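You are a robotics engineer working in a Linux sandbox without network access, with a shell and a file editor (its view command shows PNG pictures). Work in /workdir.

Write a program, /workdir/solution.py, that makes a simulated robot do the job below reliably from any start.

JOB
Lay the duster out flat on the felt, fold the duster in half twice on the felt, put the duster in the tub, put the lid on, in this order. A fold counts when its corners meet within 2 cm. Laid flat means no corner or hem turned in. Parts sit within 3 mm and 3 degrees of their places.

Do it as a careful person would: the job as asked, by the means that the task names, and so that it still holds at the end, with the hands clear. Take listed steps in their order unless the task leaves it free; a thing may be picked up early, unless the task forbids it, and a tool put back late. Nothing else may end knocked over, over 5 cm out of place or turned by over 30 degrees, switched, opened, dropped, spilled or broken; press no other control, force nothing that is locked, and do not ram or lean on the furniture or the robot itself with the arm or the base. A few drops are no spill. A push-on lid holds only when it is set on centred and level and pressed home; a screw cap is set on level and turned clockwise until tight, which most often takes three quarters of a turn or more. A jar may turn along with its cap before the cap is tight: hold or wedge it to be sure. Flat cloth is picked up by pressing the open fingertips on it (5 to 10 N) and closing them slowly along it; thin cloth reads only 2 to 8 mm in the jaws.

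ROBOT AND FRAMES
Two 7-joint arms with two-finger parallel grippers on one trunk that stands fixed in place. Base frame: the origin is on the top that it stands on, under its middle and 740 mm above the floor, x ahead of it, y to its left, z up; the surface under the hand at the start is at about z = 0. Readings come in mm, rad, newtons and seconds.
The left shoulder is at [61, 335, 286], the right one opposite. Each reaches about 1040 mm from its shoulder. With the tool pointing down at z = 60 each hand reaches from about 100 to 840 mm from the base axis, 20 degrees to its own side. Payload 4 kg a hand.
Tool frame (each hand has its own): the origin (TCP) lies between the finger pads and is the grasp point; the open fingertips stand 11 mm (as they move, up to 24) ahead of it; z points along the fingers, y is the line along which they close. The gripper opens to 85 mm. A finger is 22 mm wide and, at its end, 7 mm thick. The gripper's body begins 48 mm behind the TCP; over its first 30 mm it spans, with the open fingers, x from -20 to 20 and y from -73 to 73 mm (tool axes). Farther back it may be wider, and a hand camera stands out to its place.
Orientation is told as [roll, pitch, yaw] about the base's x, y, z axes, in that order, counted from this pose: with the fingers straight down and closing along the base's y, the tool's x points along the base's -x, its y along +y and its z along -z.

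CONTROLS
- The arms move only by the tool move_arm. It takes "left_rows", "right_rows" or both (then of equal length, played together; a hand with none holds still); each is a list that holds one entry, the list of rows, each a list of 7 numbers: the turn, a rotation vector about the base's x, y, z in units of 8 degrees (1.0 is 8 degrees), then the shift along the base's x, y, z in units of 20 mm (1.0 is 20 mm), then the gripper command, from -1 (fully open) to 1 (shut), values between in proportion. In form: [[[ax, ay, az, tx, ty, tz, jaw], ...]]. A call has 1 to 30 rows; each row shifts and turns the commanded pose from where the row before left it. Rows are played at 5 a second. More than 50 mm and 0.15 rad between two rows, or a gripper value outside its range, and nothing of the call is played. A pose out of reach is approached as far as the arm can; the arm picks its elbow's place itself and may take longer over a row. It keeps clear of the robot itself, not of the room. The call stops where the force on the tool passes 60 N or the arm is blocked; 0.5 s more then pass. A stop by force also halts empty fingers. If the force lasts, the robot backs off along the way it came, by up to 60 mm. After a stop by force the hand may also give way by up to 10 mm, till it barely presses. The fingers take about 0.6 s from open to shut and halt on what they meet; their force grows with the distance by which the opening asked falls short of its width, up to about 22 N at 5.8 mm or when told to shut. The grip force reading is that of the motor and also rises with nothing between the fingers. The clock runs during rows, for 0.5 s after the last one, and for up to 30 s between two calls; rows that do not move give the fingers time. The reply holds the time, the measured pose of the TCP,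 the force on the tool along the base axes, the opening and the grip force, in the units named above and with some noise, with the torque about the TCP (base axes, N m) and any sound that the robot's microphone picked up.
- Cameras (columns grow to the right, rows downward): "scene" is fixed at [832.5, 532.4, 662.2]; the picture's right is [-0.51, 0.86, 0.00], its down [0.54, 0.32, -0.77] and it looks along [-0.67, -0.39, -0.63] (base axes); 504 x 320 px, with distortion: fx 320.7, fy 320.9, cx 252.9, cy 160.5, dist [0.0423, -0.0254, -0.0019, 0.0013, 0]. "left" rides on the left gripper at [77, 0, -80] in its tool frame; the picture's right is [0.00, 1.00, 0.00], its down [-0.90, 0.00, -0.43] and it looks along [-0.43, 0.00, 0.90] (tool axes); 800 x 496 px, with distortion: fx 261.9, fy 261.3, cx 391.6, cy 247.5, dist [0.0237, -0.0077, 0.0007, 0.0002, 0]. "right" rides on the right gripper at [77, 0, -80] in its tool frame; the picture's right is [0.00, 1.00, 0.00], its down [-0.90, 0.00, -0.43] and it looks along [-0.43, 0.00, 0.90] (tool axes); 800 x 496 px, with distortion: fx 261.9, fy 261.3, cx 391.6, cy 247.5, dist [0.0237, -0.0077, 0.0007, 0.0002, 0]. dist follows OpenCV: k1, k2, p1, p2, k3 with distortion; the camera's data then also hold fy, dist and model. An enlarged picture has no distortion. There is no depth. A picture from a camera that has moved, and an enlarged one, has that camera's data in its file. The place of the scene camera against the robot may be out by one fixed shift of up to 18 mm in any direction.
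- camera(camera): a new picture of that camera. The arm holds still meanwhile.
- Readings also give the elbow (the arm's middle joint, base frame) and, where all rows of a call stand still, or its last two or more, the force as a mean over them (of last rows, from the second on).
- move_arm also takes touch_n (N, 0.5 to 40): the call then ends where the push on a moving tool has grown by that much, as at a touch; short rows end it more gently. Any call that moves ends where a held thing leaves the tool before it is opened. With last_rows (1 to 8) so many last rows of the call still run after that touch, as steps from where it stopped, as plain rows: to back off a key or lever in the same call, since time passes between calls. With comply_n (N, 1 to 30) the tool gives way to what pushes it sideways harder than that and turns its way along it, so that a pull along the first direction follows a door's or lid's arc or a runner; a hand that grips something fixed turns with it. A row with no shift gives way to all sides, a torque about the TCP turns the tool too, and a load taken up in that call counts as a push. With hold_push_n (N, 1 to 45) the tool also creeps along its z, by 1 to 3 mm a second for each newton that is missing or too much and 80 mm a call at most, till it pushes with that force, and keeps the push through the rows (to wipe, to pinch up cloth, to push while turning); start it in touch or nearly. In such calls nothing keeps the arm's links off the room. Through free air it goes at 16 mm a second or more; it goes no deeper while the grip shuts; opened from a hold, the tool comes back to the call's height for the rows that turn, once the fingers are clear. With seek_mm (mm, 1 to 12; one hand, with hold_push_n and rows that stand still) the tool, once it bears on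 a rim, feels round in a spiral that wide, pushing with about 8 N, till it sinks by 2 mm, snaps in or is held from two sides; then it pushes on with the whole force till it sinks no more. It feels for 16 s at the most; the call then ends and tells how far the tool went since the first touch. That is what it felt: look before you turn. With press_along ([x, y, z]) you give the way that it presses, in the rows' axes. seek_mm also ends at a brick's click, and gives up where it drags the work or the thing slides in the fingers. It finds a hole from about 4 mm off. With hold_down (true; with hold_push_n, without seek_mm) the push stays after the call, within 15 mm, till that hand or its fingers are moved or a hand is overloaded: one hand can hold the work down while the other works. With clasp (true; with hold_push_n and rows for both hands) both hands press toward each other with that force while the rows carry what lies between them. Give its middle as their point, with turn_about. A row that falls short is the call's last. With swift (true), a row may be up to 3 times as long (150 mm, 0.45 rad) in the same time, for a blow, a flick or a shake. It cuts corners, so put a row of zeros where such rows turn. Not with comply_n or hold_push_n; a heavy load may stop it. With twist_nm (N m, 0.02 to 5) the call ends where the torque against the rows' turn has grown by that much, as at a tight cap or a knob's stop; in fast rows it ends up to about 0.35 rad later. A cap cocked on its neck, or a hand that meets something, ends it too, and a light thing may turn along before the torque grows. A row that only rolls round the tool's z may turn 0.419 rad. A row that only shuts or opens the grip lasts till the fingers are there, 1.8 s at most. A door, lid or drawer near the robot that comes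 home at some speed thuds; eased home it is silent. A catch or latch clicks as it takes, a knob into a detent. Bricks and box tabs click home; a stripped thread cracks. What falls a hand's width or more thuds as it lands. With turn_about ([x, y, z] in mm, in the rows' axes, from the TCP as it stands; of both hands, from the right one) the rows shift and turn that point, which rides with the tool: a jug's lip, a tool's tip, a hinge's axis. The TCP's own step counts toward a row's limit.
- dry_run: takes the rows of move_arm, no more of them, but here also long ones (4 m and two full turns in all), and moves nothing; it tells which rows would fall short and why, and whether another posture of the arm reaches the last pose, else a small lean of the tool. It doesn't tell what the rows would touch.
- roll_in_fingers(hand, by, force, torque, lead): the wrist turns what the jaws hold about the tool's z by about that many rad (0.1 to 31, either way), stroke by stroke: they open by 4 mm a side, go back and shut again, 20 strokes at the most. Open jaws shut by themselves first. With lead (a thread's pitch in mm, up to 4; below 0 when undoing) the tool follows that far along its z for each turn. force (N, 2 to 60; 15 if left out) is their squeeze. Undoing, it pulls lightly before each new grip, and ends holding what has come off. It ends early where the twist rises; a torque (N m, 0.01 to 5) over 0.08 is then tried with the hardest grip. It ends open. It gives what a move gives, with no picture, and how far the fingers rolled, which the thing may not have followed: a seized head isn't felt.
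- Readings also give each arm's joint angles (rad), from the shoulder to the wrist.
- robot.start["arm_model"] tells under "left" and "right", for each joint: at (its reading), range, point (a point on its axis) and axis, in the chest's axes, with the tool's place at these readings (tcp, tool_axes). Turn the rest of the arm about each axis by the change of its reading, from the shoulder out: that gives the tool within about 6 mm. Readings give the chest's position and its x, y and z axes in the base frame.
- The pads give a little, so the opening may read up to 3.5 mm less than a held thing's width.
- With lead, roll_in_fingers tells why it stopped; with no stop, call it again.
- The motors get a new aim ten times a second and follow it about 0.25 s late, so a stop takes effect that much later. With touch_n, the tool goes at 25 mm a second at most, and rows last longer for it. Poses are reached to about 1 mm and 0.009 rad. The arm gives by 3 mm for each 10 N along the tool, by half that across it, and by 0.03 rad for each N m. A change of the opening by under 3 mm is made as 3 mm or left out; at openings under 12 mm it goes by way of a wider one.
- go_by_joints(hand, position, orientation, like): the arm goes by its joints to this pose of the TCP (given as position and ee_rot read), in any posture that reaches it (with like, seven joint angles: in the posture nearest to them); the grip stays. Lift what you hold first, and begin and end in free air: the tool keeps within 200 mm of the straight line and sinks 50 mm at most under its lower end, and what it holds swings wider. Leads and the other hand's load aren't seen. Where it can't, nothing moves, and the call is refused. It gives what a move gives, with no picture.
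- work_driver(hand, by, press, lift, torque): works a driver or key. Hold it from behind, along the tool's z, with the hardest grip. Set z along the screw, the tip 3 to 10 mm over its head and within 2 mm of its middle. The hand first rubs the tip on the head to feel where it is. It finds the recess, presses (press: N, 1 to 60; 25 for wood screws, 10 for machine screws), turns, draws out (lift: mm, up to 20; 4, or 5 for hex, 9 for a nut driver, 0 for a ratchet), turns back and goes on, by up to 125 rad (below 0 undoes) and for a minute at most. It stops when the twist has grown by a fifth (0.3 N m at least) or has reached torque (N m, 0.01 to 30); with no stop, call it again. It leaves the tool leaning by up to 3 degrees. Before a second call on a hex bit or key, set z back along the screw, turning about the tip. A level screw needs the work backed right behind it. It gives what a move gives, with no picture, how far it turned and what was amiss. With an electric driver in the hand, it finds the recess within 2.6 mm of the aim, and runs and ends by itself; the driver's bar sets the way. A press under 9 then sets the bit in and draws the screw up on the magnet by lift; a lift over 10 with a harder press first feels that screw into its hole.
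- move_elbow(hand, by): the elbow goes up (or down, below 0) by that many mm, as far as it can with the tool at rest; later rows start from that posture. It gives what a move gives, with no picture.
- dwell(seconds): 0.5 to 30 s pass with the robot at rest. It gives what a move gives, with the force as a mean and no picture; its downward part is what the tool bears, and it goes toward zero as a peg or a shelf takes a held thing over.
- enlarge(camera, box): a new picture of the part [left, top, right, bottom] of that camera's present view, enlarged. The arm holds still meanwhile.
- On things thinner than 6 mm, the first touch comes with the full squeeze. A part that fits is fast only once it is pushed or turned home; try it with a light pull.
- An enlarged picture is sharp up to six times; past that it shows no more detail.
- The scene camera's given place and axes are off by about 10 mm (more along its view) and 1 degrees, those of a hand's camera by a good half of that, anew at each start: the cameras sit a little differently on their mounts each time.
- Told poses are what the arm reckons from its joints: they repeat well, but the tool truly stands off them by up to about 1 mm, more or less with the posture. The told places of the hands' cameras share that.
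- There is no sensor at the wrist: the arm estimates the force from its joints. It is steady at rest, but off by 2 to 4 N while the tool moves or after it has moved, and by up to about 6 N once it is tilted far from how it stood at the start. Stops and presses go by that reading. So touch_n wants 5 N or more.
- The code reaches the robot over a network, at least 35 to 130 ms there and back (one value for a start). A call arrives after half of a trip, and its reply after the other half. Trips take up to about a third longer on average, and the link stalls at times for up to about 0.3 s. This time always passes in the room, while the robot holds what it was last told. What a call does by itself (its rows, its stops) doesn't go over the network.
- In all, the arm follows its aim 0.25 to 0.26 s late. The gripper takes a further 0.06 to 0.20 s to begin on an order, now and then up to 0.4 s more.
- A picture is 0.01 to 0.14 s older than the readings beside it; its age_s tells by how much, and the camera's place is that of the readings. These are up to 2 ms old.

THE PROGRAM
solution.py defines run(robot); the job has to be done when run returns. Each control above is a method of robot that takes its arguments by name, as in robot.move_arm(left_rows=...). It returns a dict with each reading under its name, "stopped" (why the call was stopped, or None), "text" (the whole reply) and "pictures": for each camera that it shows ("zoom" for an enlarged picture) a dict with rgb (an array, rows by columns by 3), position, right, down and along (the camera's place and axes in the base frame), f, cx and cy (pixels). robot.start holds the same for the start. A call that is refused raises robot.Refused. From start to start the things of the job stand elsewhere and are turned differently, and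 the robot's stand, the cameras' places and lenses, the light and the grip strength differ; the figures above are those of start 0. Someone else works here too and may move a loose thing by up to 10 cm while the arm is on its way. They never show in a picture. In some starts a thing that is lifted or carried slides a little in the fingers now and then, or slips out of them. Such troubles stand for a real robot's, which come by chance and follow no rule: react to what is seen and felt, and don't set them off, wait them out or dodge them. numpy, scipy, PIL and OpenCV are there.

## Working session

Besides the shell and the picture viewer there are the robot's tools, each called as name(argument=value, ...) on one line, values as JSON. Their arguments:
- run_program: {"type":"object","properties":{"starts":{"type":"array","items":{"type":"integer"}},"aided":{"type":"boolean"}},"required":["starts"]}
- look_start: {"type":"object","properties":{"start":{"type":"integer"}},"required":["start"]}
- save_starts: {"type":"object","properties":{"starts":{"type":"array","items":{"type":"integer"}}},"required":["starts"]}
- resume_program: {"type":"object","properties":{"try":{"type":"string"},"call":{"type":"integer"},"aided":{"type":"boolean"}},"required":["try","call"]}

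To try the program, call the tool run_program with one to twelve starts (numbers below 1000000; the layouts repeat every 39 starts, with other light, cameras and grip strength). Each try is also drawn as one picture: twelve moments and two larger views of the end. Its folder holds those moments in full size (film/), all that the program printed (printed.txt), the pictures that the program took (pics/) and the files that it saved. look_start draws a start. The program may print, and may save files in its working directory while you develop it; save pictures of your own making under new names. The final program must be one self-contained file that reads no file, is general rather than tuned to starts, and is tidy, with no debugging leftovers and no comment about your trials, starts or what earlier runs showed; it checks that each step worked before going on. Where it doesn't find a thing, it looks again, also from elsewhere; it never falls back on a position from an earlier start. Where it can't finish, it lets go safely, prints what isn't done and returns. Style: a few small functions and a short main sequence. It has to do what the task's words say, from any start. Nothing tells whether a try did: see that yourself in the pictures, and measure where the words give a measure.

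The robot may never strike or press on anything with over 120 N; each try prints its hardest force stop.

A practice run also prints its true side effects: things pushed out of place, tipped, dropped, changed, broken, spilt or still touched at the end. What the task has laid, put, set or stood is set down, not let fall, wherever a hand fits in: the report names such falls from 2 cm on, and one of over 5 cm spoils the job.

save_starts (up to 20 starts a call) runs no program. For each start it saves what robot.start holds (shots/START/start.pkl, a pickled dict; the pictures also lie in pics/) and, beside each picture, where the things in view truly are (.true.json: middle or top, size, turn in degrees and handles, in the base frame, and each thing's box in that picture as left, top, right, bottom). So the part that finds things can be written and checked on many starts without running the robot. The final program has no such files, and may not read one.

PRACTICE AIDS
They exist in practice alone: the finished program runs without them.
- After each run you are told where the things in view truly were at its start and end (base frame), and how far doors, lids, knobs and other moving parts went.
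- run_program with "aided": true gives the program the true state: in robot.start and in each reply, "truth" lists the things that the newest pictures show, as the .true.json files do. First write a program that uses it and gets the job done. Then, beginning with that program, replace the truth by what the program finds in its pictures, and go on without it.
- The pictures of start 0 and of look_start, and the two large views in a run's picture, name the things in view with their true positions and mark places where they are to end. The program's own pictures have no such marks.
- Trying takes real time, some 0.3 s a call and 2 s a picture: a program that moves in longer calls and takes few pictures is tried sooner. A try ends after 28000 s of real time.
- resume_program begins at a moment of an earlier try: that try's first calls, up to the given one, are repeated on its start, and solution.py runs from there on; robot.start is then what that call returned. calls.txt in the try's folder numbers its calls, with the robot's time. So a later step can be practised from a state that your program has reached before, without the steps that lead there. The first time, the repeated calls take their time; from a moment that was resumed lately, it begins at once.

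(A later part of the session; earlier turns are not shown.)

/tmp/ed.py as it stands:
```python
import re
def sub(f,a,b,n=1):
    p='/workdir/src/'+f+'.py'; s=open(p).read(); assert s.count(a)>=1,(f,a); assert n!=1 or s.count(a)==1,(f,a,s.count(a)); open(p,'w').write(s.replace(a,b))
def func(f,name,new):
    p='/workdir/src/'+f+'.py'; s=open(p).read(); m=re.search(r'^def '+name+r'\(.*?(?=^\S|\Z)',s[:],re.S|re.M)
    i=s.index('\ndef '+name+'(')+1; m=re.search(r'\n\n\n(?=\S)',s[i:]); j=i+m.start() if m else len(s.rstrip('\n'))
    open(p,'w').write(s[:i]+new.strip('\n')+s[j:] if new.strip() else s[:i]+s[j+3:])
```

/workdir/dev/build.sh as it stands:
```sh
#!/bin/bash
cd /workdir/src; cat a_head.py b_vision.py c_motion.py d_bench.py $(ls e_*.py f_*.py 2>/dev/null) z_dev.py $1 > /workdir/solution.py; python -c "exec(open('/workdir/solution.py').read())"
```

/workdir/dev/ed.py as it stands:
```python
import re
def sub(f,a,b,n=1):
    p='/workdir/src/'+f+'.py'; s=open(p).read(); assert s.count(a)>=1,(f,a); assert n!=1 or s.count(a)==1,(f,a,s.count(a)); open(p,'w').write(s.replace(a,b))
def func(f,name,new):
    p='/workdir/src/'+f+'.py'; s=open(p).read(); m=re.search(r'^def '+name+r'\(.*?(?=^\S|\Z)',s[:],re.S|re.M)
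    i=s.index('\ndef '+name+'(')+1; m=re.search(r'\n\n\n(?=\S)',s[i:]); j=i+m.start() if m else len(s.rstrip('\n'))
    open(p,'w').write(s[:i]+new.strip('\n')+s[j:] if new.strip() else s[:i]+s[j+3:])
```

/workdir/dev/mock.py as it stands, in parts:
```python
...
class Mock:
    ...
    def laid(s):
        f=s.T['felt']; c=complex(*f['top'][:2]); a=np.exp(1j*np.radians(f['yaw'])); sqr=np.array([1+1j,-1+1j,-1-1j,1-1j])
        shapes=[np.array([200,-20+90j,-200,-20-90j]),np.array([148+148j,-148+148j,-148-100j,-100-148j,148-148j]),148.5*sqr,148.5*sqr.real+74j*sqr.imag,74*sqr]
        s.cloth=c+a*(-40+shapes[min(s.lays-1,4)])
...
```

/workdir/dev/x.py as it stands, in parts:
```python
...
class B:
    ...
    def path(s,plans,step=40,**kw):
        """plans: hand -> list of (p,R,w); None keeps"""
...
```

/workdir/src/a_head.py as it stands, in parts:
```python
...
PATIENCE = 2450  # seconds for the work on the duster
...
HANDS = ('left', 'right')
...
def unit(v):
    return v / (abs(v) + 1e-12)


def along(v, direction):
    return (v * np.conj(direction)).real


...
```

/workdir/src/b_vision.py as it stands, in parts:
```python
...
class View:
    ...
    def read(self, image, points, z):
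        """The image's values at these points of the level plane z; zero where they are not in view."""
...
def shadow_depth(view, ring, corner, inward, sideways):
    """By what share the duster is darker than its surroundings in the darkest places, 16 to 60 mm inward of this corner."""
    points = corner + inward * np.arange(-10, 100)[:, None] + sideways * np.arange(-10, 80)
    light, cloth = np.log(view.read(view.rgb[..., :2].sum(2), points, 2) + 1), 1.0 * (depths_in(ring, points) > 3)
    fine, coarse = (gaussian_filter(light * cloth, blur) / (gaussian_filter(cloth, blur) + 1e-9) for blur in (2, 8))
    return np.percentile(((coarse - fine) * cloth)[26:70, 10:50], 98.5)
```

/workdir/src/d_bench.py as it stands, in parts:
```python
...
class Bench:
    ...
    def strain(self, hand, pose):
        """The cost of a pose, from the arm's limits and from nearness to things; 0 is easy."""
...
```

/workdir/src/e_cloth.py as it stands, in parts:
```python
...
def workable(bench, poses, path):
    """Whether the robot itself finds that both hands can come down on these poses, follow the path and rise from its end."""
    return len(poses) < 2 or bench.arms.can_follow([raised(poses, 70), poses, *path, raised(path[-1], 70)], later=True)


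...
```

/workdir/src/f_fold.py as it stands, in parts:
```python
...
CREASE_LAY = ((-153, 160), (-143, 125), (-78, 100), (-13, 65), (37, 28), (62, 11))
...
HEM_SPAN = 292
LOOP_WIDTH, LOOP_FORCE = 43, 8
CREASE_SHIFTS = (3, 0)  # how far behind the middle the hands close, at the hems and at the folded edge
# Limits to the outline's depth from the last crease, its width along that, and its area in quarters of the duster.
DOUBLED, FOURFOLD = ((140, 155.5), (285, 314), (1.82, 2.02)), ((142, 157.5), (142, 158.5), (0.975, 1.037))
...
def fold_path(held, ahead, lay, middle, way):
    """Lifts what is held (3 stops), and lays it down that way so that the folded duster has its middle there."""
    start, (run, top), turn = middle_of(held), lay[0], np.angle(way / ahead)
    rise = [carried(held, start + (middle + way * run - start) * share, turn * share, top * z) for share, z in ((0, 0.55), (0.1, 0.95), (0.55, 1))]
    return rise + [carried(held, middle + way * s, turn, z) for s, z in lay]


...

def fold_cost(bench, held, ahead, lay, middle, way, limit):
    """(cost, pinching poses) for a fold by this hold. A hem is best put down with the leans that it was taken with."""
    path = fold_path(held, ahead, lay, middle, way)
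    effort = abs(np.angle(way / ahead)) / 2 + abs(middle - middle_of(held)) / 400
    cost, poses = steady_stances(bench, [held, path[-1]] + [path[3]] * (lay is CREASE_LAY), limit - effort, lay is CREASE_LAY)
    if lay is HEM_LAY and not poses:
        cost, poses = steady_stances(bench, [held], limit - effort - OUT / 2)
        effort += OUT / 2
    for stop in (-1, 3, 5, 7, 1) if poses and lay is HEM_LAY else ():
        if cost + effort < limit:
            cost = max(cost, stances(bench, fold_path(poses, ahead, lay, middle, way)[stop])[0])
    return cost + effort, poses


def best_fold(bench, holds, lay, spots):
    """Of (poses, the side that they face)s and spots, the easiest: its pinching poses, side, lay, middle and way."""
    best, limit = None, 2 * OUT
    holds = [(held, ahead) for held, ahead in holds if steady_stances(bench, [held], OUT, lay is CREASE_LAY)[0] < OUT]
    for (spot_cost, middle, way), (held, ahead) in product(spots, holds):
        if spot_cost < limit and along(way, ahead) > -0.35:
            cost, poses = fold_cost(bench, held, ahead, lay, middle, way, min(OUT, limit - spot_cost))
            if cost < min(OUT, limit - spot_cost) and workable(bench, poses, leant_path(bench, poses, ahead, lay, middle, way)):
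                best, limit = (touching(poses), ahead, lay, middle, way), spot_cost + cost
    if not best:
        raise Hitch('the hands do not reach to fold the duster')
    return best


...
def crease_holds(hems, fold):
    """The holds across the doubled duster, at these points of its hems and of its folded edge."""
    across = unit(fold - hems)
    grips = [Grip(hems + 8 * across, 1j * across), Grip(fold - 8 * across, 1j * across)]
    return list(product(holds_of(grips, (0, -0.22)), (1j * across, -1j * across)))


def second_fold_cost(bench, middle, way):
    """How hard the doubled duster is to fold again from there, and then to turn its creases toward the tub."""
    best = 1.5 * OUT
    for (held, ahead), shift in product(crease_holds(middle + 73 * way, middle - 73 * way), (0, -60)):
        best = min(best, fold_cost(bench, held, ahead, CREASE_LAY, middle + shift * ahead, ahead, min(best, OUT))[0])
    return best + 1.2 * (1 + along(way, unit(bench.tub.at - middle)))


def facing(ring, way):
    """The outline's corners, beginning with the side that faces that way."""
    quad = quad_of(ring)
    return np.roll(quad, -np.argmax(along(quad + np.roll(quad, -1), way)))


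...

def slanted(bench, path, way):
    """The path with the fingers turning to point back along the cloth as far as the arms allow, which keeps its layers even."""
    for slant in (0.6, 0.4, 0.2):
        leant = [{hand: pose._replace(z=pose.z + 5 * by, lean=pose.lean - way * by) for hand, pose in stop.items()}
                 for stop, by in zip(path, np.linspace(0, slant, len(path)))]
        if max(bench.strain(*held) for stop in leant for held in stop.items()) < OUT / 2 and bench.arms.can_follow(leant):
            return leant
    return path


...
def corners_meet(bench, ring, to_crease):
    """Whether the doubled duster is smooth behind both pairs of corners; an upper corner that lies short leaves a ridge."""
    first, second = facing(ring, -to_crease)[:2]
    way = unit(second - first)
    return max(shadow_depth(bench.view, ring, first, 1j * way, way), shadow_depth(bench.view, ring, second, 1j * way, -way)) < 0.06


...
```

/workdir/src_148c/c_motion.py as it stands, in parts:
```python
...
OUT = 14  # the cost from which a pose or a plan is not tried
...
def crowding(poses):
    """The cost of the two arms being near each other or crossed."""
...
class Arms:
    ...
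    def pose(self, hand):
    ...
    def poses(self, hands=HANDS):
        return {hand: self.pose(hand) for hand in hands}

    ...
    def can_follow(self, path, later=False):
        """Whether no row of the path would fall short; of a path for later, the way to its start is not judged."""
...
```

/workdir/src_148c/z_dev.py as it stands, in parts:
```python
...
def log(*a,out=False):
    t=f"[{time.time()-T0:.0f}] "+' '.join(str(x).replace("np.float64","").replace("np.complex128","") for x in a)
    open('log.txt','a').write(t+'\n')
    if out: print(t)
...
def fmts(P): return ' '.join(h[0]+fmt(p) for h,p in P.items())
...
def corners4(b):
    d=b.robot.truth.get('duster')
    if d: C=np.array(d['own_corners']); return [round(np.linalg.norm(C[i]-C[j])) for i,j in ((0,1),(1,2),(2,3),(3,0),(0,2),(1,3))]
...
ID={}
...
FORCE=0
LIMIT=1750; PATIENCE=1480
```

```bash
cd /workdir; sed -i 's/-way)) < 0.06$/-way)) < 0.059/' src/f_fold.py; python - <<'E'
p='/workdir/src/z_dev.py'; s=open(p).read()
s=s.replace("FORCE=0\n","""FORCE=0
_cm=corners_meet
def corners_meet(b,ring,way):
    r=_cm(b,ring,way); a,c=facing(ring,-way)[:2]; w=unit(c-a)
    log(f'  meet? {int(r)} n{b.robot.n}',round(100*shadow_depth(b.view,ring,a,1j*w,w),1),round(100*shadow_depth(b.view,ring,c,1j*w,-w),1),sorted(corners4(b) or [0,0])[:2],out=True); return r
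_sl=slanted
def slanted(b,path,way):
    r=_sl(b,path,way); h=next(iter(path[-1])); ID['shift']+=f'L{abs(r[-1][h].lean-path[-1][h].lean):.1f}'; log('  slant',ID['shift']); return r
""").replace("LIMIT=1750; PATIENCE=1480","LIMIT=1600; PATIENCE=1330")
open(p,'w').write(s)
E
bash dev/build.sh; cat dev/chain.py; cat dev/mock.py; (N=4 timeout 70 python dev/mock.py 5 2>&1 | tail -15) & (timeout 100 python dev/chain.py 8 1 4 2>&1 | tail -30); wait
```

```text
exec(open('/workdir/dev/lib.py').read())
from multiprocessing import Pool
def bench_of(n):
    T={}
    for f in glob.glob(f'/workdir/shots/{n}/pics/*.true.json'): T.update({t['name']:t for t in json.load(open(f))['things']})
    class Rb: start={}
    b=Bench(Rb()); S=lambda k,s:Square(complex(*T[k].get('top',T[k].get('centre'))[:2]),np.exp(1j*np.radians(T[k]['yaw'])),s)
    b.felt,b.tub,b.lid=S('felt',420),S('tub',190),S('tub lid',192)
    standing=np.array([MAST,*SHOULDER.values(),b.tub.at,b.lid.at])-b.felt.at
    b.wall=-min(b.felt.axis*QUARTERS,key=lambda way:along(standing,way).max()); plan_lays(b); return b
def box(m,way,l,w):
    q=m+way*np.array([l+1j*w,-l+1j*w,-l-1j*w,l-1j*w])/2
    return np.concatenate([np.linspace(a,c,int(abs(c-a)/2),endpoint=False) for a,c in zip(q,np.roll(q,-1))])
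class Stop(Exception): pass
workable=lambda *a:True
G=globals(); _bf=best_fold; GOT=[]
def best_fold(b,holds,lay,spots):
    r=_bf(b,holds,lay,spots); sc=[c for c,m,w in spots if m==r[3] and w==r[4]][0]; GOT.append((r,sc,fold_cost(b,r[0],*r[1:],99)[0])); raise Stop
def one(n):
    t0=time.time(); b=bench_of(n); _,m,w=b.hem.spots[0]; out=dict(n=n,felt=b.felt,tub=b.tub,lid=b.lid,rings=[box(m,w,291,291)],txt=''); GOT.clear()
    try:
        try: fold_once(b,out['rings'][0])
        except Stop: pass
        (P,ahead,lay,m,w),sc,fc=GOT[-1]; out['txt']+=f'f1 {sc:.1f}+{fc:.1f} {time.time()-t0:.0f}s '; t0=time.time(); out['rings'].append(box(m,w,148,297))
        try: fold_again(b,out['rings'][1],-w)
        except Stop: pass
        (P,ahead,lay,m,w2),sc,fc=GOT[-1]; out['txt']+=f'f2 {sc:.1f}+{fc:.1f} {time.time()-t0:.0f}s turn {np.degrees(np.angle(w2/ahead)):.0f} '; out['rings'].append(box(m,w2,148,148)); f=-w*w2/ahead
        c,h,p,path=stowing_plan(b,m+74*(w2+f),f,w2,TUB_LEANS); out['txt']+=f'stow {c:.1f} {h}'
        if h: out['path']=[p]+path; out['txt']+=f' {fmt(p)} {fmt(path[-1])}'
    except Hitch as e: out['txt']+=str(e)
    return {k:tuple(v) if isinstance(v,Square) else [tuple(x) for x in v] if k=='path' else v for k,v in out.items()}
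if __name__=='__main__':
    R=Pool(os.cpu_count()).map(one,[int(x) for x in sys.argv[1:]] or range(39),1); W=np.full((5*260,8*250,3),255,np.uint8)
    for i,r in enumerate(R):
        print(r['n'],r['txt']); ox,oy=(i%8)*250,(i//8)*260; c0=r['felt'][0]
        def px(z): z=z-c0; return (int(ox+140-z.imag*0.3),int(oy+150-z.real*0.3))
        for k,col in(('felt',(120,120,120)),('tub',(0,0,255)),('lid',(150,150,0))):
            c,a,s=r[k]; cv2.polylines(W,[np.array([px(c+a*s/2*k) for k in(1+1j,-1+1j,-1-1j,1-1j)])],True,col,1)
        for ring,col in zip(r['rings'][1:],((0,200,255),(0,120,200))): cv2.polylines(W,[np.array([px(z) for z in ring])],True,col,1)
        if 'path' in r: cv2.polylines(W,[np.array([px(p[0]) for p in r['path']])],False,(255,0,0),2)
        cv2.putText(W,str(r['n']),(ox+5,oy+20),0,0.6,(0,0,0),2)
    cv2.imwrite('/workdir/view/m.png',W)
# kinematic stand-in robot with a painted table, to catch plain errors
import os,pickle,json,sys,numpy as np,cv2
from scipy.spatial.transform import Rotation as R
class Mock:
    class Refused(Exception): pass
    def __init__(s,n):
        s.start=pickle.load(open(f'/workdir/shots/{n}/start.pkl','rb')); s.st=dict(s.start); s.T={t['name']:t for t in json.load(open(f'/workdir/shots/{n}/pics/000_scene.true.json'))['things']}
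        c=complex(*s.T['duster']['centre'][:2]); s.cloth=c+np.array([90,40+70j,-90+30j,-60-60j,30-70j]); s.lays=0; s.T={k:dict(v) for k,v in s.T.items()}
    def paint(s,p):
        H,W=p['rgb'].shape[:2]; v,u=np.mgrid[:H,:W]; d=((u-p['cx'])/p['f'])[...,None]*p['right']+((v-p['cy'])/p['f'])[...,None]*p['down']+p['along']
        def at(z): t=(z-p['position'][2])/np.minimum(d[...,2],-1e-3); return p['position'][0]+t*d[...,0]+1j*(p['position'][1]+t*d[...,1])
        def loc(n,z): t=s.T[n]; return (at(z)-complex(*t.get('top',t.get('centre'))[:2]))*np.exp(-1j*np.radians(t['yaw']))
        box=lambda q,h:(abs(q.real)<h)&(abs(q.imag)<h)
        im=np.zeros((H,W,3),np.uint8)+np.uint8([70,50,40]); q=loc('felt',0); im[(q.imag>-225)&(q.imag<540)&(abs(q.real)<800)]=200,165,113; im[box(q,210)]=98,99,100
        a=at(2); m=np.ones((H,W),bool)
        for i in range(len(s.cloth)): m&=((a-s.cloth[i-1])/(s.cloth[i]-s.cloth[i-1])).imag>0
        im[m]=200,165,80; im[box(loc('tub lid',s.T['tub lid'].get('z',10)),96)]=50,150,140
        if 'z' not in s.T['tub lid']: im[box(loc('tub',50),95)]=225,225,222
        p=dict(p,rgb=cv2.GaussianBlur(im,(0,0),0.8)); p.pop('dist',None); return p
    def cam(s,c):
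        p=dict(s.start['pictures'][c])
        if c!='scene':
            M=R.from_euler('xyz',s.st[c+'_ee_rot']).as_matrix()@np.diag([-1,1,-1])
            p.update(position=s.st[c+'_position']+M@[77,0,-80],right=M@[0,1,0],down=M@[-.9023,0,-.431],along=M@[-.431,0,.9023])
        return p
    def camera(s,camera): return {'pictures':{camera:s.paint(s.cam(camera))}}
    def enlarge(s,camera,box):
        p=s.cam(camera); k=800/(box[2]-box[0]); p.update(f=p['f']*k,fy=p['f']*k,cx=(p['cx']-box[0])*k,cy=(p['cy']-box[1])*k); return {'pictures':{'zoom':s.paint(p)}}
    def dry_run(s,**k): return {}
    def move_elbow(s,**k): return s.st
    def dwell(s,**k):
        s.st=dict(s.st,t=s.st['t']+30); s.n=getattr(s,'n',0)+1
        if s.n>int(os.environ.get('N',3)): raise SystemError('enough')
        return s.st
    def move_arm(s,**k):
        s.st=st=dict(s.st); stop='touch_n' in k and len(k)==3 and st['left_position'][2]>200
        for h,sh,sg in (('left',61+335j,-1),('right',61-335j,1)):
            for r in k.get(h+'_rows',[[]])[0][:2 if stop else 99]:
                assert len(r)==7 and np.linalg.norm(r[3:6])*20<=50 and np.linalg.norm(r[:3])*np.radians(8)<=0.15 and abs(r[6])<=1,r
                st[h+'_position']=np.array(st[h+'_position'])+20*np.array(r[3:6]); rot=R.from_rotvec(np.radians(8)*np.array(r[:3]))*R.from_euler('xyz',st[h+'_ee_rot']); st[h+'_ee_rot']=rot.as_euler('xyz')
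                was=st[h+'_opening']; st[h+'_opening']=max((1-r[6])*42.5,4.5); st[h+'_gripper_force']=20; st[h+'_contact_force']=[0,0,0]
                if was<5<st[h+'_opening'] and h==[x for x in ('left','right') if x+'_rows' in k][0]: s.lays+=1; s.laid()
            p=st[h+'_position']; b=np.angle(complex(*p[:2])-sh); j=list(st[h+'_joint angles']); j[6]=sg*np.angle(np.exp(1j*(st[h+'_ee_rot'][2]-b+np.pi))); st[h+'_joint angles']=j; st[h+'_elbow']=[sh.real,sh.imag,700]
        st['stopped']='touch' if stop else None; return st
    def laid(s):
        f=s.T['felt']; c=complex(*f['top'][:2]); a=np.exp(1j*np.radians(f['yaw'])); sqr=np.array([1+1j,-1+1j,-1-1j,1-1j])
        shapes=[np.array([200,-20+90j,-200,-20-90j]),np.array([148+148j,-148+148j,-148-100j,-100-148j,148-148j]),148.5*sqr,148.5*sqr.real+74j*sqr.imag,74*sqr]
        s.cloth=c+a*(-40+shapes[min(s.lays-1,4)])
if __name__=='__main__':
    g={}; exec(compile(open('/workdir/solution.py').read(),'solution.py','exec'),g)
    import os; os.chdir('/tmp')
    for n in sys.argv[1:]: print('== start',n); g['run'](Mock(int(n)))
8 f1 8.4+9.9 36s f2 3.1+9.4 6s turn 0 stow 2.5 right (423,-414,0 y-180 l2) (619,-823,14 y-174 l11)
1 f1 21.7+1.2 10s the hands do not reach to fold the duster
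4 f1 1.5+0.6 13s f2 2.7+6.7 5s turn 0 stow 14.0 left (198,12,0 y-225 l2) (5,-214,14 y-225 l29)
== start 5
[52] HITCH 109 a corner stays tucked under
[52] EXC SystemError('enough') [('run', 1715), ('fold_and_stow', 1551), ('has_time', 524), ('g', 1738), ('dwell', 33)]
[52] end t 120.0 calls 114 [(0.19), (0.4), (0.98), (1.0)]
```

```bash
cd /workdir; cat > /tmp/m2.py <<'E'
import sys,os; sys.path.insert(0,'/workdir/dev'); os.environ['N']='7'
from mock import *
g={}; exec(compile(open('/workdir/solution.py').read(),'solution.py','exec'),g); os.chdir('/tmp')
M=Mock(2); M.lays=2; f=M.T['felt']
def fo(b,ring):
    M.lays=4; M.laid(); return 1j*np.exp(1j*np.radians(f['yaw']))
g['fold_once']=fo; g['flatten']=lambda b,r:r
g['run'](M)
E
timeout 100 python /tmp/m2.py 2>&1 | tail -20; grep "slant\|meet" /tmp/log.txt | tail -3
```

```text
[12]   folded? 297 1 n32 len 148 wid 296 area 1.976 way 135 None None
[13]   meet? 1 n32 0.0 0.0 [0, 0]
[18]   crease ok n44 w43 s0 [('r', 4.5, (0.0)), ('l', 4.5, (0.1))] None -> None
[20]   folded? 148 1 n52 len 148 wid 148 area 0.986 way 15 None None
[20]   packet 1 s0L0.0 
[20]   stow plan 4.1 left (431,340,0 y-210 l2) (567,505,48 y-269 l16) (843,486,14 y-269 l23)
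[21]   folded? 148 1 n76 len 147 wid 148 area 0.978 way 15 None None
[21]   packet 1 s0L0.0 
[22]   stow plan 4.1 left (431,339,0 y-210 l2) (567,505,48 y-269 l16) (843,486,14 y-269 l23)
[23]   folded? 148 1 n100 len 147 wid 148 area 0.979 way 15 None None
[23]   packet 1 s0L0.0 
[23]   stow plan 4.1 left (431,340,0 y-210 l2) (567,505,48 y-269 l16) (843,486,14 y-269 l23)
[25]   folded? 148 1 n124 len 148 wid 148 area 0.984 way 15 None None
[25]   packet 1 s0L0.0 
[25]   stow plan 4.1 left (432,340,0 y-210 l2) (567,505,48 y-269 l16) (843,486,14 y-269 l23)
[26]   folded? 148 1 n148 len 148 wid 148 area 0.986 way 15 None None
[26]   packet 1 s0L0.0 
[27]   stow plan 4.1 left (431,340,0 y-210 l2) (567,505,48 y-269 l16) (843,486,14 y-269 l23)
[27] EXC SystemError('enough') [('run', 1715), ('fold_and_stow', 1551), ('has_time', 524), ('g', 1738), ('dwell', 33)]
[27] end t 210.0 calls 166 [(0.18), (0.49), (0.25), (0.24), (0.24), (0.25), (0.25)]
[13]   meet? 1 n32 0.0 0.0 [0, 0]
[18]   slant 0L0.0
```

```bash
cd /workdir; sed -e "s/^        c,h,p,path=stowing_plan/        pp=fold_path(P,ahead,lay,m,w2); out['txt']+=f' way {np.degrees(np.angle(w2)):.0f} '+str({h[0]:[round(b.strain(h,p._replace(z=p.z+5*s,lean=p.lean-w2*s))) for s in (0,.2,.4,.6)] for h,p in pp[-1].items()})+fmts(pp[-1])\n&/" dev/chain.py > dev/chain2.py; timeout 200 python dev/chain2.py 2 9 13 17 19 27 30 36 7 20 | cut -c1-220; sed -n 40,64p src/c_motion.py
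```

```text
2 f1 3.6+1.4 24s f2 2.7+2.2 5s turn 0  way 105 {'r': [1, 38, 133, 284], 'l': [0, 0, 0, 0]}r(324,320,11 y15 l0) l(443,352,11 y-165 l13)stow 3.6 left (449,350,0 y-210 l2) (844,470,14 y-269 l23)
9 f1 2.4+0.8 23s f2 6.3+1.5 6s turn -0  way 45 {'l': [0, 0, 0, 0], 'r': [0, 0, 0, 0]}l(262,3,11 y-225 l0) r(349,-84,11 y-225 l26)stow 5.2 left (351,-90,0 y-270 l2) (660,222,14 y-267 l9)
13 f1 3.6+1.5 22s f2 3.1+2.2 5s turn 0  way 105 {'r': [1, 38, 133, 284], 'l': [0, 0, 0, 0]}r(324,320,11 y15 l0) l(443,352,11 y-165 l13)stow 3.1 left (449,350,0 y-210 l2) (832,435,14 y-271 l14)
17 f1 2.4+1.1 15s f2 2.5+0.9 5s turn -30  way 75 {'l': [0, 8, 17, 19], 'r': [0, 0, 74, 90]}l(263,108,11 y-195 l0) r(144,140,11 y-15 l13)stow 2.4 right (138,138,0 y30 l2) (587,213,14 y-82 l14)
19 f1 3.6+1.3 16s f2 4.2+2.2 4s turn 0  way 105 {'r': [1, 38, 133, 284], 'l': [0, 0, 0, 0]}r(324,320,11 y15 l0) l(443,352,11 y-165 l13)stow 3.7 left (449,350,0 y-210 l2) (802,370,14 y-273 l11)
27 f1 2.5+1.2 17s f2 6.0+1.5 6s turn -0  way 45 {'l': [0, 0, 0, 0], 'r': [0, 0, 0, 0]}l(262,3,11 y-225 l0) r(349,-84,11 y-225 l26)stow 5.5 left (351,-90,0 y-270 l2) (613,237,14 y-259 l9)
30 f1 3.6+1.4 20s f2 1.7+2.2 5s turn 0  way 105 {'r': [1, 38, 133, 284], 'l': [0, 0, 0, 0]}r(324,320,11 y15 l0) l(443,352,11 y-165 l13)stow 1.1 left (449,350,0 y-210 l2) (820,463,14 y-256 l11)
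36 f1 2.1+5.8 21s f2 3.0+0.7 6s turn 0  way 75 {'l': [0, 8, 17, 19], 'r': [0, 0, 74, 90]}l(263,108,11 y-195 l0) r(144,140,11 y-15 l13)stow 3.2 right (138,138,0 y30 l2) (641,220,14 y-88 l23)
7 f1 4.9+3.0 10s f2 3.1+1.5 5s turn 0  way 105 {'l': [0, 0, 0, 0], 'r': [1, 41, 136, 282]}l(550,385,11 y-165 l0) r(431,353,11 y15 l19)stow 3.6 left (427,348,0 y-120 l2) (818,509,14 y-261 l14)
20 f1 3.8+1.4 13s f2 12.7+0.7 6s turn 0  way 105 {'l': [0, 0, 0, 0], 'r': [0, 0, 10, 18]}l(409,244,11 y-165 l0) r(290,212,11 y15 l19)stow 11.3 left (286,207,0 y-120 l34) (722,360,14 y-262 l0)


def bearing(hand, at):
    return np.angle(at - SHOULDER[hand])


def wound(hand, at, yaw):
    """The same yaw, wound so that it lies in the last joint's range."""
    return bearing(hand, at) - (bearing(hand, at) - yaw) % (2 * np.pi)


def arm_balls(hand, pose):
    """Balls that cover the hand and the arm with its elbow up, and how far the posture nears the arm's limits."""
    turn = attitude(pose).as_matrix()
    tip, shoulder = xyz(pose.at, pose.z), xyz(SHOULDER[hand], SHOULDER_Z)
    wrist = tip + turn[:, 2] * WRIST_TO_TIP
    out, span = complex(*(wrist - shoulder)[:2]), np.linalg.norm(wrist - shoulder)
    rise = np.arctan2(wrist[2] - SHOULDER_Z, abs(out)) + np.arccos(
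        np.clip((span ** 2 + UPPER_ARM ** 2 - FOREARM ** 2) / (2 * span * UPPER_ARM), -1, 1))
    elbow = shoulder + UPPER_ARM * xyz(unit(out) * np.cos(rise), np.sin(rise))
    bend = np.arccos((elbow - wrist) @ turn[:, 2] / np.linalg.norm(elbow - wrist))
    excess = [(span - 700) / 10, (320 - span) / 15, (bend - 1.85) / 0.06, (-UPPER_ARM * np.cos(rise) - 40) / 25,
              (abs(pose.yaw - np.angle(out) + np.pi) - 2.2) / 0.2, (abs(np.angle(out)) - 2.4) / 0.2]
    links = np.vstack([np.linspace(wrist, elbow, 6)[1:], np.linspace(elbow, shoulder, 7)[1:-1]])
    hand_part = np.c_[tip + HAND_BALLS[:, :3] @ turn.T, HAND_BALLS[:, 3]]
```

```bash
cd /workdir; cat > /tmp/e.py <<'E'
exec(open('/workdir/dev/ed.py').read())
func('f_fold','slanted','''def slanted(bench, path, way):
    """The path with each hand's fingers turning to point back along the cloth, if the arms can follow that."""
    slants = {hand: best_slant(bench, hand, [stop[hand] for stop in path], way) for hand in HANDS}
    leant = [{hand: pointing_back(pose, way, slants[hand] * share) for hand, pose in stop.items()}
             for stop, share in zip(path, np.linspace(0, 1, len(path)))]
    return leant if bench.arms.can_follow(leant) else path
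''')
sub('f_fold','''def fold_cost(bench''','''def pointing_back(pose, way, slant):
    return pose._replace(z=pose.z + 5 * slant, lean=pose.lean - way * slant)


def best_slant(bench, hand, poses, way):
    """How far the fingers can turn toward level while they lay a crease; upright fingers leave its lowest layer short."""
    for slant in SLANTS:
        turning = zip(poses[::-1], np.linspace(slant, 0, len(poses)))
        if all(bench.strain(hand, pointing_back(pose, way, by)) < OUT / 2 for pose, by in turning):
            return slant
    return 0


def fold_cost(bench''')
sub('f_fold','''    return cost + effort, poses
''','''    if poses and lay is CREASE_LAY:
        at_hems, end = next(iter(fold_path(poses, ahead, lay, middle, way)[-1].items()))
        effort += (SLANTS[0] - best_slant(bench, at_hems, [end], way)) * (OUT - cost - effort) / 2
    return cost + effort, poses
''')
sub('f_fold',"LOOP_WIDTH, LOOP_FORCE = 43, 8\n","LOOP_WIDTH, LOOP_FORCE = 43, 8\nSLANTS = (0.6, 0.45, 0.3, 0.15)\n")
E
python /tmp/e.py; bash dev/build.sh;  timeout 200 python dev/chain2.py 2 9 13 17 30 36 | cut -c1-220; timeout 100 python /tmp/m2.py 2>&1 | head -8
```

```text
2 f1 2.1+13.2 21s f2 2.4+13.8 4s turn -30  way 135 {'r': [0, 0, 0, 0], 'l': [0, 0, 0, 5]}r(312,202,11 y-135 l0) l(399,289,11 y-135 l13)stow 3.3 left (406,290,0 y-180 l2) (844,470,14 y-269 l23)
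9 f1 2.4+0.8 21s f2 6.3+1.5 5s turn -0  way 45 {'l': [0, 0, 0, 0], 'r': [0, 0, 0, 0]}l(262,3,11 y-225 l0) r(349,-84,11 y-225 l26)stow 5.2 left (351,-90,0 y-270 l2) (660,222,14 y-267 l9)
13 f1 4.5+2.2 22s f2 4.0+1.1 5s turn 0  way 105 {'l': [0, 0, 0, 0], 'r': [0, 0, 10, 72]}l(480,315,11 y-165 l0) r(361,283,11 y15 l19)stow 5.2 left (357,278,0 y-120 l14) (832,451,14 y-271 l14)
17 f1 2.4+1.1 11s f2 3.3+0.4 4s turn -30  way 75 {'l': [0, 0, 1, 2], 'r': [0, 0, 0, 0]}l(300,71,11 y-195 l0) r(182,103,11 y-15 l13)stow 3.2 right (175,101,0 y30 l7) (587,213,14 y-82 l14)
30 f1 2.2+13.2 18s f2 2.1+13.8 6s turn -30  way 135 {'r': [0, 0, 0, 0], 'l': [0, 0, 0, 5]}r(312,202,11 y-135 l0) l(399,289,11 y-135 l13)stow 1.5 left (406,290,0 y-180 l2) (820,463,14 y-256 l11)
36 f1 2.1+5.8 19s f2 3.8+0.1 4s turn 0  way 75 {'l': [0, 0, 1, 2], 'r': [0, 0, 0, 0]}l(300,71,11 y-195 l0) r(182,103,11 y-15 l13)stow 4.2 right (175,101,0 y30 l7) (641,220,14 y-88 l21)
[13]   folded? 297 1 n32 len 148 wid 296 area 1.976 way 135 None None
[13]   meet? 1 n32 0.0 0.0 [0, 0]
[17]   crease ok n44 w43 s0 [('r', 4.5, (0.0)), ('l', 4.5, (0.1))] None -> None
[18]   folded? 148 1 n54 len 148 wid 148 area 0.986 way 15 None None
[18]   packet 1 s0L0.0 
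[18]   stow plan 4.1 left (431,340,0 y-210 l2) (567,505,48 y-269 l16) (843,486,14 y-269 l23)
[20]   folded? 148 1 n78 len 147 wid 148 area 0.978 way 15 None None
[20]   packet 1 s0L0.0 
```

```bash
cd /workdir; python - <<'E'
s=open('/workdir/dev/chain2.py').read()
s=s.replace("GOT.append((r,sc,fold_cost(b,r[0],*r[1:],99)[0]))","print(' ',fmts(r[0]),'->',fmts(fold_path(*r)[-1]),{h:round(b.strain(h,p),1) for h,p in r[0].items()},{h:round(b.strain(h,p),1) for h,p in fold_path(*r)[-1].items()},round(crowding(r[0]),1)); GOT.append((r,sc,min(fold_cost(b,h,a,*r[2:],OUT)[0] for h,a in holds if a==r[1])))")
open('/workdir/dev/chain2.py','w').write(s)
E
timeout 200 python dev/chain2.py 2 30 | cut -c1-250
```

```text
  l(289,294,0 y-225 l14) r(489,93,0 y-225 l7) -> l(291,244,3 y-195 l14) r(565,170,3 y-195 l7) {'left': np.float64(1.4), 'right': 0} {'left': 0, 'right': 0} 0
  r(420,175,0 y-105 l0) l(452,294,0 y-105 l13) -> r(312,202,11 y-135 l0) l(399,289,11 y-135 l13) {'right': 0, 'left': 0} {'right': 0, 'left': 0} 13.4
  l(289,294,0 y-225 l14) r(489,93,0 y-225 l7) -> l(291,244,3 y-195 l14) r(565,170,3 y-195 l7) {'left': np.float64(1.4), 'right': 0} {'left': 0, 'right': 0} 0
  r(420,175,0 y-105 l0) l(452,294,0 y-105 l13) -> r(312,202,11 y-135 l0) l(399,289,11 y-135 l13) {'right': 0, 'left': 0} {'right': 0, 'left': 0} 13.4
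2 f1 2.1+3.8 22s f2 2.4+6.8 5s turn -30  way 135 {'r': [0, 0, 0, 0], 'l': [0, 0, 0, 5]}r(312,202,11 y-135 l0) l(399,289,11 y-135 l13)stow 3.3 left (406,290,0 y-180 l2) (844,470,14 y-269 l23)
30 f1 2.2+3.8 21s f2 2.1+6.8 5s turn -30  way 135 {'r': [0, 0, 0, 0], 'l': [0, 0, 0, 5]}r(312,202,11 y-135 l0) l(399,289,11 y-135 l13)stow 1.5 left (406,290,0 y-180 l2) (820,463,14 y-256 l11)
```

```bash
cd /workdir; cat > /tmp/e.py <<'E'
exec(open('/workdir/dev/ed.py').read())
func('f_fold','second_fold_cost','''def second_fold_cost(bench, middle, way):
    """How hard the doubled duster is to fold again from there, and then to turn its creases toward the tub."""
    best, to_tub = 1.5 * OUT, unit(bench.tub.at - middle)
    for (held, ahead), shift in product(crease_holds(middle + 73 * way, middle - 73 * way), (0, -60)):
        cost = fold_cost(bench, held, ahead, CREASE_LAY, middle + shift * ahead, ahead, min(best, OUT))[0]
        best = min(best, cost + 4 * max(0, -along(ahead, to_tub)))
    return best + 1.2 * (1 + along(way, to_tub))
''')
E
python /tmp/e.py; bash dev/build.sh; timeout 200 python dev/chain2.py 2 30 19 8 17 4| cut -c1-250
```

```text
  l(289,294,0 y-225 l14) r(489,93,0 y-225 l7) -> l(291,244,3 y-195 l14) r(565,170,3 y-195 l7) {'left': np.float64(1.4), 'right': 0} {'left': 0, 'right': 0} 0
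  r(420,175,0 y-105 l0) l(452,294,0 y-105 l13) -> r(312,202,11 y-135 l0) l(399,289,11 y-135 l13) {'right': 0, 'left': 0} {'right': 0, 'left': 0} 13.4
  r(593,-421,0 y-210 l0) l(364,-289,0 y-210 l7) -> r(608,-470,3 y-225 l0) l(421,-283,3 y-225 l7) {'right': 0, 'left': 0} {'right': 0, 'left': 0} 0
  r(328,-27,0 y-90 l0) l(328,251,0 y-270 l14) -> r(298,-69,3 y-90 l0) l(298,209,3 y-270 l14) {'right': 0, 'left': np.float64(0.1)} {'right': 0, 'left': np.float64(0.1)} 0
  l(331,70,0 y-180 l0) r(203,70,0 y0 l6) -> l(329,8,11 y-180 l0) r(201,8,11 y0 l6) {'left': 0, 'right': 0} {'left': 0, 'right': 0} 0.0
  l(289,294,0 y-225 l14) r(489,93,0 y-225 l7) -> l(291,244,3 y-195 l14) r(565,170,3 y-195 l7) {'left': np.float64(1.4), 'right': 0} {'left': 0, 'right': 0} 0
  r(420,175,0 y-105 l0) l(452,294,0 y-105 l13) -> r(312,202,11 y-135 l0) l(399,289,11 y-135 l13) {'right': 0, 'left': 0} {'right': 0, 'left': 0} 13.4
  l(289,259,0 y-225 l14) r(489,58,0 y-225 l7) -> l(291,244,3 y-195 l14) r(565,170,3 y-195 l7) {'left': np.float64(0.1), 'right': 0} {'left': 0, 'right': 0} 0
  r(420,175,0 y-105 l0) l(452,294,0 y-105 l13) -> r(312,202,11 y-135 l0) l(399,289,11 y-135 l13) {'right': 0, 'left': 0} {'right': 0, 'left': 0} 13.4
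  r(441,0,0 y-45 l0) l(244,197,0 y-225 l14) -> r(330,-62,3 y-75 l0) l(258,207,3 y-255 l14) {'right': 0, 'left': np.float64(0.4)} {'right': 0, 'left': np.float64(1.7)} 0
  l(326,81,0 y-165 l0) r(207,49,0 y15 l13) -> l(300,71,11 y-195 l0) r(182,103,11 y-15 l13) {'left': 0, 'right': 0} {'left': 0, 'right': 0} 0
2 f1 2.1+3.8 23s f2 2.4+6.8 5s turn -30  way 135 {'r': [0, 0, 0, 0], 'l': [0, 0, 0, 5]}r(312,202,11 y-135 l0) l(399,289,11 y-135 l13)stow 3.3 left (406,290,0 y-180 l2) (844,470,14 y-269 l23)
30 f1 2.2+3.8 20s f2 2.1+6.8 6s turn -30  way 135 {'r': [0, 0, 0, 0], 'l': [0, 0, 0, 5]}r(312,202,11 y-135 l0) l(399,289,11 y-135 l13)stow 1.5 left (406,290,0 y-180 l2) (820,463,14 y-256 l11)
19 f1 2.3+3.5 15s f2 3.5+6.8 4s turn -30  way 135 {'r': [0, 0, 0, 0], 'l': [0, 0, 0, 5]}r(312,202,11 y-135 l0) l(399,289,11 y-135 l13)stow 2.8 left (406,290,0 y-180 l2) (802,370,14 y-273 l11)
8 f1 21.7+0.8 25s the hands do not reach to fold the duster
17 f1 3.3+3.8 14s f2 3.3+0.5 5s turn -30  way 75 {'l': [0, 0, 1, 2], 'r': [0, 0, 0, 0]}l(300,71,11 y-195 l0) r(182,103,11 y-15 l13)stow 3.2 right (175,101,0 y30 l7) (587,213,14 y-82 l14)
4 f1 6.6+2.5 7s f2 2.7+8.3 4s turn 0  way -90 {'l': [0, 0, 0, 0], 'r': [0, 3, 29, 79]}l(329,8,11 y-180 l0) r(201,8,11 y0 l6)stow 14.0 left (198,12,0 y-225 l2) (5,-214,14 y-225 l29)
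```

```bash
cd /workdir; cat > /tmp/e.py <<'E'
exec(open('/workdir/dev/ed.py').read())
s=open('/workdir/src_148c/f_fold.py').read(); i=s.index('def second_fold_cost'); func('f_fold','second_fold_cost',s[i:s.index('\n\n\n',i)])
sub('f_fold','''    if poses and lay is CREASE_LAY:
        at_hems, end = next(iter(fold_path(poses, ahead, lay, middle, way)[-1].items()))
        effort += (SLANTS[0] - best_slant(bench, at_hems, [end], way)) * (OUT - cost - effort) / 2
''','')
sub('f_fold','''            if cost < min(OUT, limit - spot_cost) and workable(''','''            if poses and lay is CREASE_LAY:
                at_hems, end = next(iter(fold_path(poses, ahead, lay, middle, way)[-1].items()))
                cost += (SLANTS[0] - best_slant(bench, at_hems, [end], way)) * (OUT - cost) / 2
            if cost < min(OUT, limit - spot_cost) and workable(''')
E
python /tmp/e.py; bash dev/build.sh; timeout 200 python dev/chain2.py 2 30 19 8 | cut -c1-250
```

```text
2 f1 3.6+1.4 23s f2 2.7+2.3 5s turn 0  way 105 {'r': [1, 38, 133, 284], 'l': [0, 0, 0, 0]}r(324,320,11 y15 l0) l(443,352,11 y-165 l13)stow 3.6 left (449,350,0 y-210 l2) (844,470,14 y-269 l23)
30 f1 3.6+1.4 19s f2 1.7+2.3 6s turn 0  way 105 {'r': [1, 38, 133, 284], 'l': [0, 0, 0, 0]}r(324,320,11 y15 l0) l(443,352,11 y-165 l13)stow 1.1 left (449,350,0 y-210 l2) (820,463,14 y-256 l11)
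19 f1 3.6+1.3 16s f2 4.2+2.3 4s turn 0  way 105 {'r': [1, 38, 133, 284], 'l': [0, 0, 0, 0]}r(324,320,11 y15 l0) l(443,352,11 y-165 l13)stow 3.7 left (449,350,0 y-210 l2) (802,370,14 y-273 l11)
8 f1 8.4+12.9 25s f2 3.1+7.9 5s turn 0  way -135 {'l': [0, 1, 19, 59], 'r': [0, 0, 0, 0]}l(332,-328,11 y-225 l7) r(415,-411,11 y-225 l13)stow 2.5 right (423,-414,0 y-180 l2) (619,-823,14 y-174 l11)
```

```bash
cd /workdir; bash dev/build.sh; timeout 100 python /tmp/m2.py 2>&1 | head -6; cp -r src src_149; tail -1 solution.py
```

```text
[12]   folded? 297 1 n32 len 148 wid 296 area 1.976 way 135 None None
[12]   meet? 1 n32 0.0 0.0 [0, 0]
[18]   crease ok n44 w43 s0 [('r', 4.5, (0.0)), ('l', 4.5, (0.1))] None -> None
[19]   folded? 148 1 n54 len 148 wid 148 area 0.986 way 15 None None
[19]   packet 1 s0L0.0 
[20]   stow plan 4.1 left (431,340,0 y-210 l2) (567,505,48 y-269 l16) (843,486,14 y-269 l23)
LIMIT=1600; PATIENCE=1330
```

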